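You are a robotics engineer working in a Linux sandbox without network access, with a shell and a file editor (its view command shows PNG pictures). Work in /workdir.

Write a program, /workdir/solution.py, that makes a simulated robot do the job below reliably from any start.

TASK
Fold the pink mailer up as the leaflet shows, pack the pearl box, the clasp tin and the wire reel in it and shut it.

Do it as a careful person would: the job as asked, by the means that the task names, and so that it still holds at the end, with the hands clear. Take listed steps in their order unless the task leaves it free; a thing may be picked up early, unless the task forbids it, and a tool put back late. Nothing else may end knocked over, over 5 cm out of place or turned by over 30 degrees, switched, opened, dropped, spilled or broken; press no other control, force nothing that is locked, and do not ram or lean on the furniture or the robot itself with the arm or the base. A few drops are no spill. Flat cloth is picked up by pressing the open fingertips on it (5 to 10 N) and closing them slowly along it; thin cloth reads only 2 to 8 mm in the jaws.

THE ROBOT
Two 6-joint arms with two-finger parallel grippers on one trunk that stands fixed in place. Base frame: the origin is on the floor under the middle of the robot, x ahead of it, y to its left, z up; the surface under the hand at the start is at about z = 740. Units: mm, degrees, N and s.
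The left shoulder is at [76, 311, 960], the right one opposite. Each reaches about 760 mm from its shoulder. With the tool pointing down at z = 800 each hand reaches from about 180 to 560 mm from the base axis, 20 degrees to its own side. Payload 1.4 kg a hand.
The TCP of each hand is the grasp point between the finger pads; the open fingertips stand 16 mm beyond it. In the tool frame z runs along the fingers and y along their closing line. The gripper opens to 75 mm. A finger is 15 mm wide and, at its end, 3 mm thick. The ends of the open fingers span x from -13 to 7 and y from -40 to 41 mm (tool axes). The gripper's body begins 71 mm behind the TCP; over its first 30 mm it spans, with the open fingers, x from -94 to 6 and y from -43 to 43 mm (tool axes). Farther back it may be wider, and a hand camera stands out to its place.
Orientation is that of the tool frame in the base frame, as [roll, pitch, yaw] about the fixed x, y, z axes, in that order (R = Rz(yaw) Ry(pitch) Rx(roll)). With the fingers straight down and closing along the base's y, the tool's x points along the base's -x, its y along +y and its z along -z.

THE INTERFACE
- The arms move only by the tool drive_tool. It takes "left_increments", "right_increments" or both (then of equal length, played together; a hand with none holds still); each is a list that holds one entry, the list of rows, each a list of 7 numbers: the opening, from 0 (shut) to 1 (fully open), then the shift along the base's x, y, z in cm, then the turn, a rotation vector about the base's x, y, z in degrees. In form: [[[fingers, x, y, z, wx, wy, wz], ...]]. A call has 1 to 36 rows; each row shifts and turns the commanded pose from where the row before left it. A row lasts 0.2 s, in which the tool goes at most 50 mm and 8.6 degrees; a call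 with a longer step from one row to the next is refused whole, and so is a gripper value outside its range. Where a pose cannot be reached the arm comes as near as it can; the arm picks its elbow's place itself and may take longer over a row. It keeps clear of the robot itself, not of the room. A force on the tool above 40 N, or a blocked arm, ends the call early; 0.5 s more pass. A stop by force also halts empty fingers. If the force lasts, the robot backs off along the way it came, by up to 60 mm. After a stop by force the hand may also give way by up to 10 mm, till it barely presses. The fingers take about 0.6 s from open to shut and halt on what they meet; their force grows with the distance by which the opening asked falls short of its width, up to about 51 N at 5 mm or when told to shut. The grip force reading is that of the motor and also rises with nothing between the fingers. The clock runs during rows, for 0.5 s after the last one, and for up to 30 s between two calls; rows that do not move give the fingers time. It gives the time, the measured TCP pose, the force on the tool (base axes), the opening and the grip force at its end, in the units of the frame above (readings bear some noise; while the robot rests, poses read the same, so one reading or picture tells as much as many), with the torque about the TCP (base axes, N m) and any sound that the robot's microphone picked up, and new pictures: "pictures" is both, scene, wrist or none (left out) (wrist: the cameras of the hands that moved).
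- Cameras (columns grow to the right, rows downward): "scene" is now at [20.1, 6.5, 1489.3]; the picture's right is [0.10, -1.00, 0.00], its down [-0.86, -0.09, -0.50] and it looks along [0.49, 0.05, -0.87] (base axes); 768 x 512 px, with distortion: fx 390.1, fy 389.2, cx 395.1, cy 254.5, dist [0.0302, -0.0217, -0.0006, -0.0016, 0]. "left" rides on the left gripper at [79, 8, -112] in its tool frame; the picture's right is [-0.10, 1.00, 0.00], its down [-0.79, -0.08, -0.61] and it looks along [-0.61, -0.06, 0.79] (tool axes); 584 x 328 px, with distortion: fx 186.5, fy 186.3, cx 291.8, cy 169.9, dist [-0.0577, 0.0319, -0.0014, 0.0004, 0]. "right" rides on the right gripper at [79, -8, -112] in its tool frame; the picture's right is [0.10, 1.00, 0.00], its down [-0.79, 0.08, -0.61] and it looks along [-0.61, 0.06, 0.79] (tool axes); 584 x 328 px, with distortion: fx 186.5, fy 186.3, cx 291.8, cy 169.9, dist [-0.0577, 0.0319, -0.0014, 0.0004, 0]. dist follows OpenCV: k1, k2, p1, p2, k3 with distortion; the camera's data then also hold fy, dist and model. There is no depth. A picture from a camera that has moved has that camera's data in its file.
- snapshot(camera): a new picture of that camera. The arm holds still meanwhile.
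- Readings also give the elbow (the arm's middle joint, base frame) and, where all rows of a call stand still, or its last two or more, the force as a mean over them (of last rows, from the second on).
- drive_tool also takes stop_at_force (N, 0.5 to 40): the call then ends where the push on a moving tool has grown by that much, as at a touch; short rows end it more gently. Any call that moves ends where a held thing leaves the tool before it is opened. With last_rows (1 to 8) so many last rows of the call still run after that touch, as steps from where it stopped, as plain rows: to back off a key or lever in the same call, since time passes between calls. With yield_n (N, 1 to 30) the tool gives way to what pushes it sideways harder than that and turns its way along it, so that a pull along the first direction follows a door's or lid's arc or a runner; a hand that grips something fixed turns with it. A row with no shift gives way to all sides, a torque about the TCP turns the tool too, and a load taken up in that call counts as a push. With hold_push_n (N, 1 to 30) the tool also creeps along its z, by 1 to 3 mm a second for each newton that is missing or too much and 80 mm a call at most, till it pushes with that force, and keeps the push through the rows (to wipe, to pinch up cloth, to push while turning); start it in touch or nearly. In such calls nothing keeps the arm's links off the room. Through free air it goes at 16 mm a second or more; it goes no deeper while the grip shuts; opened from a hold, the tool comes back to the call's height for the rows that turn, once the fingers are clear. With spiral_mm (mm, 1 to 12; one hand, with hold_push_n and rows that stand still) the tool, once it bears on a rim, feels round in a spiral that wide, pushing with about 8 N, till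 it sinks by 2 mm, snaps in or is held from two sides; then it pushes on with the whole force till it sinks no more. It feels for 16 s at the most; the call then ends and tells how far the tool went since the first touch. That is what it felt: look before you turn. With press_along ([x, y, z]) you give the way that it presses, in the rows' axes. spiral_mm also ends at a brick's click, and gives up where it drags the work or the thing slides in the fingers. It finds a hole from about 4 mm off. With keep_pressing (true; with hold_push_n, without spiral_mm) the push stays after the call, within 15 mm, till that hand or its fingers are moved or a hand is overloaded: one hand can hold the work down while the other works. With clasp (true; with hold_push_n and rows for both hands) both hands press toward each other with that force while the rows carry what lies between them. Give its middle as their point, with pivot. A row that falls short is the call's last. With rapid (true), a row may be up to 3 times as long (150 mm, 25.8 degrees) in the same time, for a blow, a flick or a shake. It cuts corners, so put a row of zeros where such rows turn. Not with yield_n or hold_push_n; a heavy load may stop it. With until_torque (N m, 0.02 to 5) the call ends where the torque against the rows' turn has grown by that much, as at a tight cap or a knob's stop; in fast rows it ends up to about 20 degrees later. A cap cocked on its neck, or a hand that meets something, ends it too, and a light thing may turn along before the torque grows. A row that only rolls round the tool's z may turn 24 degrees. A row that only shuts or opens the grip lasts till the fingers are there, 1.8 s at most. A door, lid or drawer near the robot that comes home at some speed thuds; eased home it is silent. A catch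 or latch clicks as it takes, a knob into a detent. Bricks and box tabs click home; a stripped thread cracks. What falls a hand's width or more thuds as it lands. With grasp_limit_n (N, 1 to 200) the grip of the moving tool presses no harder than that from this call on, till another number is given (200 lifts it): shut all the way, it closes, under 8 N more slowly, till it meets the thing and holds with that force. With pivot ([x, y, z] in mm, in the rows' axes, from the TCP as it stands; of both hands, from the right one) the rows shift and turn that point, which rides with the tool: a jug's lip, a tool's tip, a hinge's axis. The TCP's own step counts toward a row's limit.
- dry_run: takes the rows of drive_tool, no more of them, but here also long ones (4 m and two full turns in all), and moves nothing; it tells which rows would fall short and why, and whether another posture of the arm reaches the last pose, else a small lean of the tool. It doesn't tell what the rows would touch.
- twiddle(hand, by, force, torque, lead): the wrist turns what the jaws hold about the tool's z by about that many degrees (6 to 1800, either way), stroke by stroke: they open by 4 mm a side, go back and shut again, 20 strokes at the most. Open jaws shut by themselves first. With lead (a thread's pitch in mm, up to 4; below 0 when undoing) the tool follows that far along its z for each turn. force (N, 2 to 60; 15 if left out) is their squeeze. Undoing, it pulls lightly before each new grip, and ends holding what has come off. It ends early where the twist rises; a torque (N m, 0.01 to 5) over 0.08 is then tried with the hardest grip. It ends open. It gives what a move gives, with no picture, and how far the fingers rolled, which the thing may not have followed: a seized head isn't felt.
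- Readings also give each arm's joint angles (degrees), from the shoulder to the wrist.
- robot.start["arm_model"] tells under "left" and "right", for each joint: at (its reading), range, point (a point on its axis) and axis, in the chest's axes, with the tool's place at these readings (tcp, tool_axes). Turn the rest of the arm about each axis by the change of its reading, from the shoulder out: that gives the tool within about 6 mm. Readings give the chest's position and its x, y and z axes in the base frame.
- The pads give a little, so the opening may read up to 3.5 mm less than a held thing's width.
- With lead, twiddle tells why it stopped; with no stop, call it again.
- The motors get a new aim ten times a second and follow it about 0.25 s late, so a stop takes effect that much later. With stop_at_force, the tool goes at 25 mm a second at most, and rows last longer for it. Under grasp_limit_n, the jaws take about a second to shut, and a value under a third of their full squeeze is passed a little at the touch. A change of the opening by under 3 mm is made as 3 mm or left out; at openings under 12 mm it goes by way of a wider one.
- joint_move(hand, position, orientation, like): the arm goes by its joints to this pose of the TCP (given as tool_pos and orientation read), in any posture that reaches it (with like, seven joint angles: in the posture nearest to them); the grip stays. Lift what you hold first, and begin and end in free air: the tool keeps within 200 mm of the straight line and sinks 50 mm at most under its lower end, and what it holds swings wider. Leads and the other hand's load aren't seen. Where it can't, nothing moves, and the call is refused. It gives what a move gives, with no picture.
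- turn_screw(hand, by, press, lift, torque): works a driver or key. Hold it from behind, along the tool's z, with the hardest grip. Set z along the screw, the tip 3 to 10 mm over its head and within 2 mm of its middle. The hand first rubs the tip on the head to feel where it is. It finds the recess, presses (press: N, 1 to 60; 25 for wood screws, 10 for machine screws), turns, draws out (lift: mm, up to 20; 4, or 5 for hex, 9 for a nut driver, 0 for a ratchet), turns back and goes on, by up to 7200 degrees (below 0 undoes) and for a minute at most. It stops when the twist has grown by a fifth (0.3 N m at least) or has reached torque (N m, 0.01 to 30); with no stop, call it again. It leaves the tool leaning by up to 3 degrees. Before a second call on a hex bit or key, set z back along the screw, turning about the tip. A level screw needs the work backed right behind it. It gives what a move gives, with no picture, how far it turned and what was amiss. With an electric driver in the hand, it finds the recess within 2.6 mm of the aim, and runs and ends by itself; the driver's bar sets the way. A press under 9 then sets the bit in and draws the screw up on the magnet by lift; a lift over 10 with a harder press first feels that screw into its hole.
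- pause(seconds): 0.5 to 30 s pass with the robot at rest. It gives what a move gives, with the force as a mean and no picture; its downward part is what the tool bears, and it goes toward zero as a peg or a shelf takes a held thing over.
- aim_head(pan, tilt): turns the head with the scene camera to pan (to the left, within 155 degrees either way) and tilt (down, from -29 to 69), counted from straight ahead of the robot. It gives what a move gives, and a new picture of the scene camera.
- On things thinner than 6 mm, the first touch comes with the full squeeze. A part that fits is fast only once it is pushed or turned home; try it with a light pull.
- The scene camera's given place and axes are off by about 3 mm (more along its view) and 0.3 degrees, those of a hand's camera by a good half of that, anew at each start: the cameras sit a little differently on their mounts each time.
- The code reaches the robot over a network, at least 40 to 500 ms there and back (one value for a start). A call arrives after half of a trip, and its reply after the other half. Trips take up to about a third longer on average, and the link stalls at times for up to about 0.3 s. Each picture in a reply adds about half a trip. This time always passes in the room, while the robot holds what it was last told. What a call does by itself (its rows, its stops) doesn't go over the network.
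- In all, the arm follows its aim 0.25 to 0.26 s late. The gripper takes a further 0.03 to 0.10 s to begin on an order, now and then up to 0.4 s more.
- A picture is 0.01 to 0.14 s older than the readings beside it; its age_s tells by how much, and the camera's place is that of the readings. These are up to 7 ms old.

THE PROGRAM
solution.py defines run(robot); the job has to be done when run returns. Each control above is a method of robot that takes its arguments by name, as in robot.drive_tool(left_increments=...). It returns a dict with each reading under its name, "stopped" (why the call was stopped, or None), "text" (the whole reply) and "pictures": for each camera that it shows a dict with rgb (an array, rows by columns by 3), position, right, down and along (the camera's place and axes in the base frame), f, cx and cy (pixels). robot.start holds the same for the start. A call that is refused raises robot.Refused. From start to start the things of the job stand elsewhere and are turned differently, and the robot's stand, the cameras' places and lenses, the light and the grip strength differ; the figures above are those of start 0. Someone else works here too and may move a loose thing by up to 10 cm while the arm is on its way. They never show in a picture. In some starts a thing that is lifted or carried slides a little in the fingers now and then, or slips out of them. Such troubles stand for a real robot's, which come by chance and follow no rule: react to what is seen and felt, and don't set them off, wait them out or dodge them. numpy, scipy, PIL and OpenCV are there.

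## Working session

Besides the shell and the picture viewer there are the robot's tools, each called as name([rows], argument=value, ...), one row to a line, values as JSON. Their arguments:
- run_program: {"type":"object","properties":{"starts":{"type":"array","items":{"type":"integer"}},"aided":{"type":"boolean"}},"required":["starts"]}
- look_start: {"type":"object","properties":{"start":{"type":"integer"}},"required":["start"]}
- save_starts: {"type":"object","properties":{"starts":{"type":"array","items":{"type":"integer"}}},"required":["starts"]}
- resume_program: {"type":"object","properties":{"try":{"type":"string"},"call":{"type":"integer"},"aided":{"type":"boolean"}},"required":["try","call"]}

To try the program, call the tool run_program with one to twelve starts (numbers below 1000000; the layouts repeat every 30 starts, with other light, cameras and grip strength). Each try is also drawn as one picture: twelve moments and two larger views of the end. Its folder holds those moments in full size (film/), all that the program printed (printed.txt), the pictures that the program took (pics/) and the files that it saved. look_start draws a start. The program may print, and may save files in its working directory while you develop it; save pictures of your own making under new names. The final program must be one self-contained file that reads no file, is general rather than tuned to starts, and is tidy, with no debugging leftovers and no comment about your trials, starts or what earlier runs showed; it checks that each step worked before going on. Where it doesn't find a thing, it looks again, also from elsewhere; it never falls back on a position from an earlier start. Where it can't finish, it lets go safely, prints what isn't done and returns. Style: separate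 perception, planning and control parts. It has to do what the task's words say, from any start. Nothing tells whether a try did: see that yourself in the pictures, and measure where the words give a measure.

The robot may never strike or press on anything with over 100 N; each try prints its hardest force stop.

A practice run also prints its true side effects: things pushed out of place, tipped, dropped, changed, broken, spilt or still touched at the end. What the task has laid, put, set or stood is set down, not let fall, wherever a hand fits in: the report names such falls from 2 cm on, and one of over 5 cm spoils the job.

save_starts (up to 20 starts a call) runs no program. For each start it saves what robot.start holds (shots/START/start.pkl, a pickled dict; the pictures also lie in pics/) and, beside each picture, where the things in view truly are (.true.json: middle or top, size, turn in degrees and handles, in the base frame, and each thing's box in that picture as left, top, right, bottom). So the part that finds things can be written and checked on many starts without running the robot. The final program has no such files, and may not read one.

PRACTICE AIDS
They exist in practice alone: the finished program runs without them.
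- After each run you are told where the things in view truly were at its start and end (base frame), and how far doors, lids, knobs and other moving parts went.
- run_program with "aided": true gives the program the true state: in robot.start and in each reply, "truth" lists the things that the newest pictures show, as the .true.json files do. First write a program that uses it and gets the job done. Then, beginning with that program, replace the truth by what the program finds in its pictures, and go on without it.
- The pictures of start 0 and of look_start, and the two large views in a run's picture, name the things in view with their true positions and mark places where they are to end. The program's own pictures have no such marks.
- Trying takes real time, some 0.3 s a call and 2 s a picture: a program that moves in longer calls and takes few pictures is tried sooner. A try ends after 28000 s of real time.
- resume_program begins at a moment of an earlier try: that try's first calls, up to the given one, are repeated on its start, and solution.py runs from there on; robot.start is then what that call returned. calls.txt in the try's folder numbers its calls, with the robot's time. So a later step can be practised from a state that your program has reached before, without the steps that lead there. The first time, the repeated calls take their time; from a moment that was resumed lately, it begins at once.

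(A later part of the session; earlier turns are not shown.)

```bash
cd /workdir; cat src/a_geom.py src/c_mailer.py src/f_control.py
```

```text
"""Folds a roll-end mailer from its flat blank, packs three things in it and shuts it.

Parts: geometry and models, perception, planning, control, and the job itself.
Units are mm, degrees and N. The mailer's own frame has X to the right of someone
who faces its front wall, Y towards the lid and Z up from the table.
"""
from dataclasses import dataclass, field, replace

import cv2
import numpy as np
from scipy.ndimage import map_coordinates
from scipy.optimize import least_squares
from scipy.spatial.transform import Rotation

TABLE_Z = 740.0
LEFT, RIGHT = "left", "right"
SIDES = (LEFT, RIGHT)
SIGN = {LEFT: -1, RIGHT: 1}
OTHER = {LEFT: RIGHT, RIGHT: LEFT}
EX, EY, EZ = np.eye(3)


class Failure(Exception):
    """A step of the job cannot be finished."""


# ======================================================================================
# Geometry
# ======================================================================================

def vec(*values):
    return np.array(values, float)


def unit(v):
    v = np.asarray(v, float)
    return v / np.linalg.norm(v)


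def sin(degrees):
    return np.sin(np.radians(degrees))


def cos(degrees):
    return np.cos(np.radians(degrees))


def wrap(degrees, period=360.0):
    return (degrees + period / 2) % period - period / 2


def turn(rotation_vector):
    """Rotation matrix of a rotation vector in degrees."""
    return cv2.Rodrigues(np.radians(np.asarray(rotation_vector, float)))[0]


def turn_vector(matrix):
    return Rotation.from_matrix(matrix).as_rotvec(degrees=True)


def tool_axes(along, camera_side):
    """Tool orientation with the fingers pointing along a direction and the camera to one side."""
    z = unit(along)
    x = unit(np.asarray(camera_side, float) - z * (z @ camera_side))
    return np.column_stack([x, np.cross(z, x), z])


@dataclass
class Pose:
    p: np.ndarray
    R: np.ndarray = field(default_factory=lambda: np.eye(3))

    def __matmul__(self, other):
        return Pose(self.p + self.R @ other.p, self.R @ other.R)

    def inverse(self):
        return Pose(-self.R.T @ self.p, self.R.T)

    def apply(self, points):
        return np.asarray(points, float) @ self.R.T + self.p

    def shifted(self, offset):
        return Pose(self.p + offset, self.R)

    def turned(self, rotation_vector, about):
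        R = turn(rotation_vector)
        return Pose(about + R @ (self.p - about), R @ self.R)

    def towards(self, other, share):
        return Pose(self.p + share * (other.p - self.p),
                    turn(share * turn_vector(other.R @ self.R.T)) @ self.R)


# ======================================================================================
# Model of the mailer
# ======================================================================================

CARD = 3.0
HALF_WIDTH, HALF_DEPTH, WALL = 98.2, 56.5, 63.0
FRONT, BACK = "front", "back"
END_SIGN = {FRONT: -1, BACK: 1}


@dataclass
class Panel:
    """A panel of the flat blank: it hangs on its parent by a crease and reaches outward from it."""
    parent: str
    crease: np.ndarray
    outward: np.ndarray
    outline: np.ndarray

    @property
    def axis(self):
        return np.cross(self.outward, EZ)

    @property
    def length(self):
        return ((self.outline - self.crease) @ self.outward).max()


def blank_panels():
    def panel(parent, crease, outward, outline):
        return Panel(parent, vec(*crease, 0), outward, np.array([(x, y, 0.0) for x, y in outline]))

    def mirrored(half):
        return half + [(-x, y) for x, y in half[::-1]]

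    notch = [(11.5 * sin(a), -119.5 + 11.5 * cos(a)) for a in (12, 38, 64, 90)]
    corner = [(63 + 20 * cos(a), 266 + 20 * sin(a)) for a in np.linspace(0, 90, 5)]
    ear = [(95, 58.5), (143, 58.5), (147, 62), (147, 104), (124, 118), (95, 118)]
    panels = {
        "base": panel(None, (0, 0), EY, mirrored([(98.2, -56.5), (98.2, 56.5)])),
        "front wall": panel("base", (0, -56.5), -EY, mirrored(notch + [(95, -119.5), (95, -56.5)])),
        "back wall": panel("base", (0, 56.5), EY, mirrored([(95, 56.5), (95, 119.5)])),
        "lid": panel("back wall", (0, 119.5), EY, mirrored([(87, 119.5), (87, 229)])),
        "tuck": panel("lid", (0, 229), EY, mirrored([(83, 229)] + corner))}
    for side, sign in SIGN.items():
        for name, parent, crease, outline in (
                ("front ear", "front wall", (95, -88), [(x, -y) for x, y in ear[::-1]]),
                ("back ear", "back wall", (95, 88), ear),
                ("outer wall", "base", (98.2, 0),
                 [(98.2, -57.5), (161.2, -57.5), (161.2, 57.5), (98.2, 57.5)]),
                ("wall top", side + " outer wall", (161.2, 0),
                 [(161.2, -57.5), (168.1, -54), (168.1, 54), (161.2, 57.5)]),
                ("inner wall", side + " wall top", (168.1, 0),
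                 [(168.1, -54), (230, -52), (230, 52), (168.1, 54)]),
                ("lid wing", "lid", (87, 190),
                 [(87, 122), (100, 126), (114, 136), (127, 152), (137, 173), (138, 207), (87, 224)])):
            panels[f"{side} {name}"] = panel(parent, (sign * crease[0], crease[1]), sign * EX,
                                             [(sign * x, y) for x, y in outline[::sign]])
    return panels


PANELS = blank_panels()
CREASES = [name for name in PANELS if name != "base"]


@dataclass
class Mailer:
    """Where the mailer lies and how far each crease is folded."""
    frame: Pose
    angles: dict = field(default_factory=lambda: dict.fromkeys(CREASES, 0.0))

    def folded(self, angles):
        return Mailer(self.frame, {**self.angles, **angles})

    def placements(self):
        """For each panel, the pose that takes its middle plane from the blank to the mailer's frame."""
        poses = {"base": Pose(EZ * CARD / 2)}
        for name in CREASES:
            panel = PANELS[name]
            fold = Pose(np.zeros(3)).turned(panel.axis * self.angles[name], panel.crease)
            poses[name] = poses[panel.parent] @ fold
        return poses

    def face(self, name):
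        """A panel's frame: at its crease, x along the crease, y outward, z the way it folds."""
        panel = PANELS[name]
        return self.placements()[name] @ Pose(panel.crease, np.column_stack([panel.axis, panel.outward, EZ]))


# ======================================================================================
# Control
# ======================================================================================

@dataclass
class Goal:
    """Where the fingertips are to be, how far apart, and the force that they are to exert.

    The force acts at `contact`, a point in the frame of the fingertips.
    """
    pose: Pose
    gap: float = 0.0
    force: np.ndarray = field(default_factory=lambda: np.zeros(3))
    contact: np.ndarray = field(default_factory=lambda: np.zeros(3))

    def towards(self, other, share):
        def mix(a, b):
            return a + share * (np.asarray(b, float) - a)
        return Goal(self.pose.towards(other.pose, share), other.gap,
                    mix(self.force, other.force), mix(self.contact, other.contact))

    def seen_from(self, frame):
        """This goal, given in a frame, in the coordinates that the frame is given in."""
        return replace(self, pose=frame @ self.pose, force=frame.R @ self.force)


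class Hand:
    """State of one arm: what it was last told and what it last read."""

    MOST_LAG, MOST_TWIST = 106.0, 20.5    # aimed farther off than this, an arm counts as blocked

    def __init__(self, side, reply):
        self.side = side
        self.model = ArmModel(side)
        self.read(reply)
        self.aim, self.trim = self.q.copy(), np.zeros(6)
        self.goal = Goal(self.tip, self.gap)

    def read(self, reply):
        orientation = Rotation.from_euler("xyz", reply[self.side + "_orientation"], degrees=True)
        self.tcp = Pose(vec(*reply[self.side + "_tool_pos"]), orientation.as_matrix())
        self.q = self.model.read_joints(self.tcp)
        self.gap = min(reply[self.side + "_finger_gap"], FULL_GAP)
        self.force = -vec(*reply[self.side + "_force"])

    @property
    def tip(self):
        return self.model.tip(self.q - UNSEEN_FLEX * (self.aim - self.q))

    def forget_aim(self):
        """After a stop the robot goes on from where it stands, not from where it was sent."""
        self.aim = self.q.copy()
        self.trim = np.zeros(6)
        self.goal = Goal(self.tip, self.goal.gap)

    def aim_for(self, goal):
        q = self.model.joints(goal.pose)
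        wind_up = (1 + UNSEEN_FLEX) * self.model.wind_up(q, goal.force, goal.pose.apply(goal.contact))
        slack = self.model.read_tcp(q).inverse() @ self.model.read_tcp(q + wind_up)
        wind_up /= max(1.0, np.linalg.norm(slack.p) / self.MOST_LAG,
                       np.linalg.norm(turn_vector(slack.R)) / self.MOST_TWIST)
        return np.clip(q + wind_up, JOINT_LOW + 2, JOINT_HIGH - 2)


class Motion:
    """Moves the two soft arms along goals for their true fingertips."""

    ROW_TIME, MAX_ROWS = 0.2, 36

    def __init__(self, robot):
        self.robot = robot
        self.hands = {side: Hand(side, robot.start) for side in SIDES}
        self.reply = robot.start

    def __getitem__(self, side):
        return self.hands[side]

    def _rows(self, hand, aims):
        """Rows of drive_tool that lead through these (joint aim, gap) pairs."""
        rows, before = [], hand.model.read_tcp(hand.aim)
        for q, gap in aims:
            after = hand.model.read_tcp(q)
            shift, spin = after.p - before.p, turn_vector(after.R @ before.R.T)
            parts = int(max(np.linalg.norm(shift) / 48, np.linalg.norm(spin) / 8.4)) + 1
            rows += [[float(v) for v in (gap / FULL_GAP, *shift / parts / 10, *spin / parts)]] * parts
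            before = after
        return rows

    def _play(self, aims, rest=0, **options):
        rows = {side: self._rows(self[side], aims[side]) for side in aims}
        count = max(len(r) for r in rows.values()) + rest
        for side, r in rows.items():
            r += [[r[-1][0]] + [0.0] * 6] * (count - len(r))
            self[side].aim = aims[side][-1][0]
        for first in range(0, count, self.MAX_ROWS):
            self.reply = self.robot.drive_tool(
                **{side + "_increments": [r[first:first + self.MAX_ROWS]] for side, r in rows.items()},
                **options)
            for hand in self.hands.values():
                hand.read(self.reply)
            if self.reply["stopped"] or "short" in self.reply["text"]:
                for side in SIDES if self.reply["stopped"] else rows:
                    self[side].forget_aim()
                return False
        return True

    def move(self, paths, speed=120.0, rest=0, keep_trim=False, **options):
        """Leads the hands along straight lines through lists of goals, in step with each other."""
        aims = {side: [] for side in paths}
        for index in range(max(len(goals) for goals in paths.values())):
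            legs = {side: (self[side].goal, goals[min(index, len(goals) - 1)])
                    for side, goals in paths.items()}
            length = max(max(np.linalg.norm(b.pose.p - a.pose.p),
                             3 * np.linalg.norm(turn_vector(b.pose.R @ a.pose.R.T)),
                             3 * np.linalg.norm(b.force - a.force)) for a, b in legs.values())
            count = int(length / (speed * self.ROW_TIME)) + 1
            for side, (a, b) in legs.items():
                aims[side] += [(self[side].aim_for(a.towards(b, (k + 1) / count)), b.gap)
                               for k in range(count)]
                self[side].goal = b
        for side, path in aims.items():
            hand, old_trim = self[side], self[side].trim
            if not keep_trim:
                last_leg = path[-1][0] - (path[-3][0] if len(path) > 2 else hand.aim - old_trim)
                hand.trim = JOINT_FRICTION * np.tanh(last_leg / 0.5)
            aims[side] = [(q + old_trim + (hand.trim - old_trim) * (k + 1) / len(path), gap)
                          for k, (q, gap) in enumerate(path)]
        return self._play(aims, rest, **options)

    def travel(self, goals, **options):
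        """Takes the hands through free air to one goal each, joint by joint."""
        for _ in range(3):
            arrived = self._swing(goals, **options)
            astray = [side for side in goals if np.abs(self[side].aim - self[side].q).max() > 1.2]
            for side in astray:
                self[side].forget_aim()
            if not arrived or not astray:
                break
        return arrived

    def _swing(self, goals, **options):
        ends = {side: self[side].aim_for(goal) for side, goal in goals.items()}
        count = int(max(np.linalg.norm((ends[side] - self[side].aim) * vec(1.4, 1.4, 1.3, 1.2, 1, 1))
                        for side in goals) / 7) + 2
        shares = np.linspace(0, 1, count + 1)[1:]
        shares = (shares + shares ** 2 * (3 - 2 * shares)) / 2
        aims = {}
        for side, goal in goals.items():
            hand, way = self[side], ends[side] - self[side].aim
            hand.goal, hand.trim = goal, JOINT_FRICTION * np.tanh(way / 0.5)
            aims[side] = [(hand.aim + s * (way + hand.trim), goal.gap) for s in shares]
        return self._play(aims, **options)

    def settle(self, *sides, tolerance=1.2, tries=3, ignore=None):
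        """Trims the aims till the fingertips are at their goals, but for the direction `ignore`."""
        for _ in range(tries):
            aims = {}
            for side in sides:
                hand = self[side]
                tip, goal = hand.tip, hand.goal.pose
                miss, twist = goal.p - tip.p, turn_vector(goal.R @ tip.R.T)
                if ignore is not None:
                    miss = miss - ignore * (miss @ ignore)
                if np.linalg.norm(miss) > tolerance or np.linalg.norm(twist) > tolerance:
                    step = hand.model.joints(Pose(tip.p + miss, goal.R)) - hand.model.joints(tip)
                    step *= min(1.0, 4.0 / np.abs(step).max())
                    hand.trim = hand.trim + step
                    aims[side] = [(hand.aim + step / 2, hand.goal.gap), (hand.aim + step, hand.goal.gap)]
            if not aims:
                return
            self._play(aims)

    def set_gap(self, gaps, limit=None):
        """Opens or shuts the fingers where the hands stand, and waits for them."""
        for side, gap in gaps.items():
            self[side].goal = replace(self[side].goal, gap=gap)
        options = {} if limit is None else {"grasp_limit_n": limit}
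        self._play({side: [(self[side].aim, gap)] for side, gap in gaps.items()}, rest=3, **options)
```

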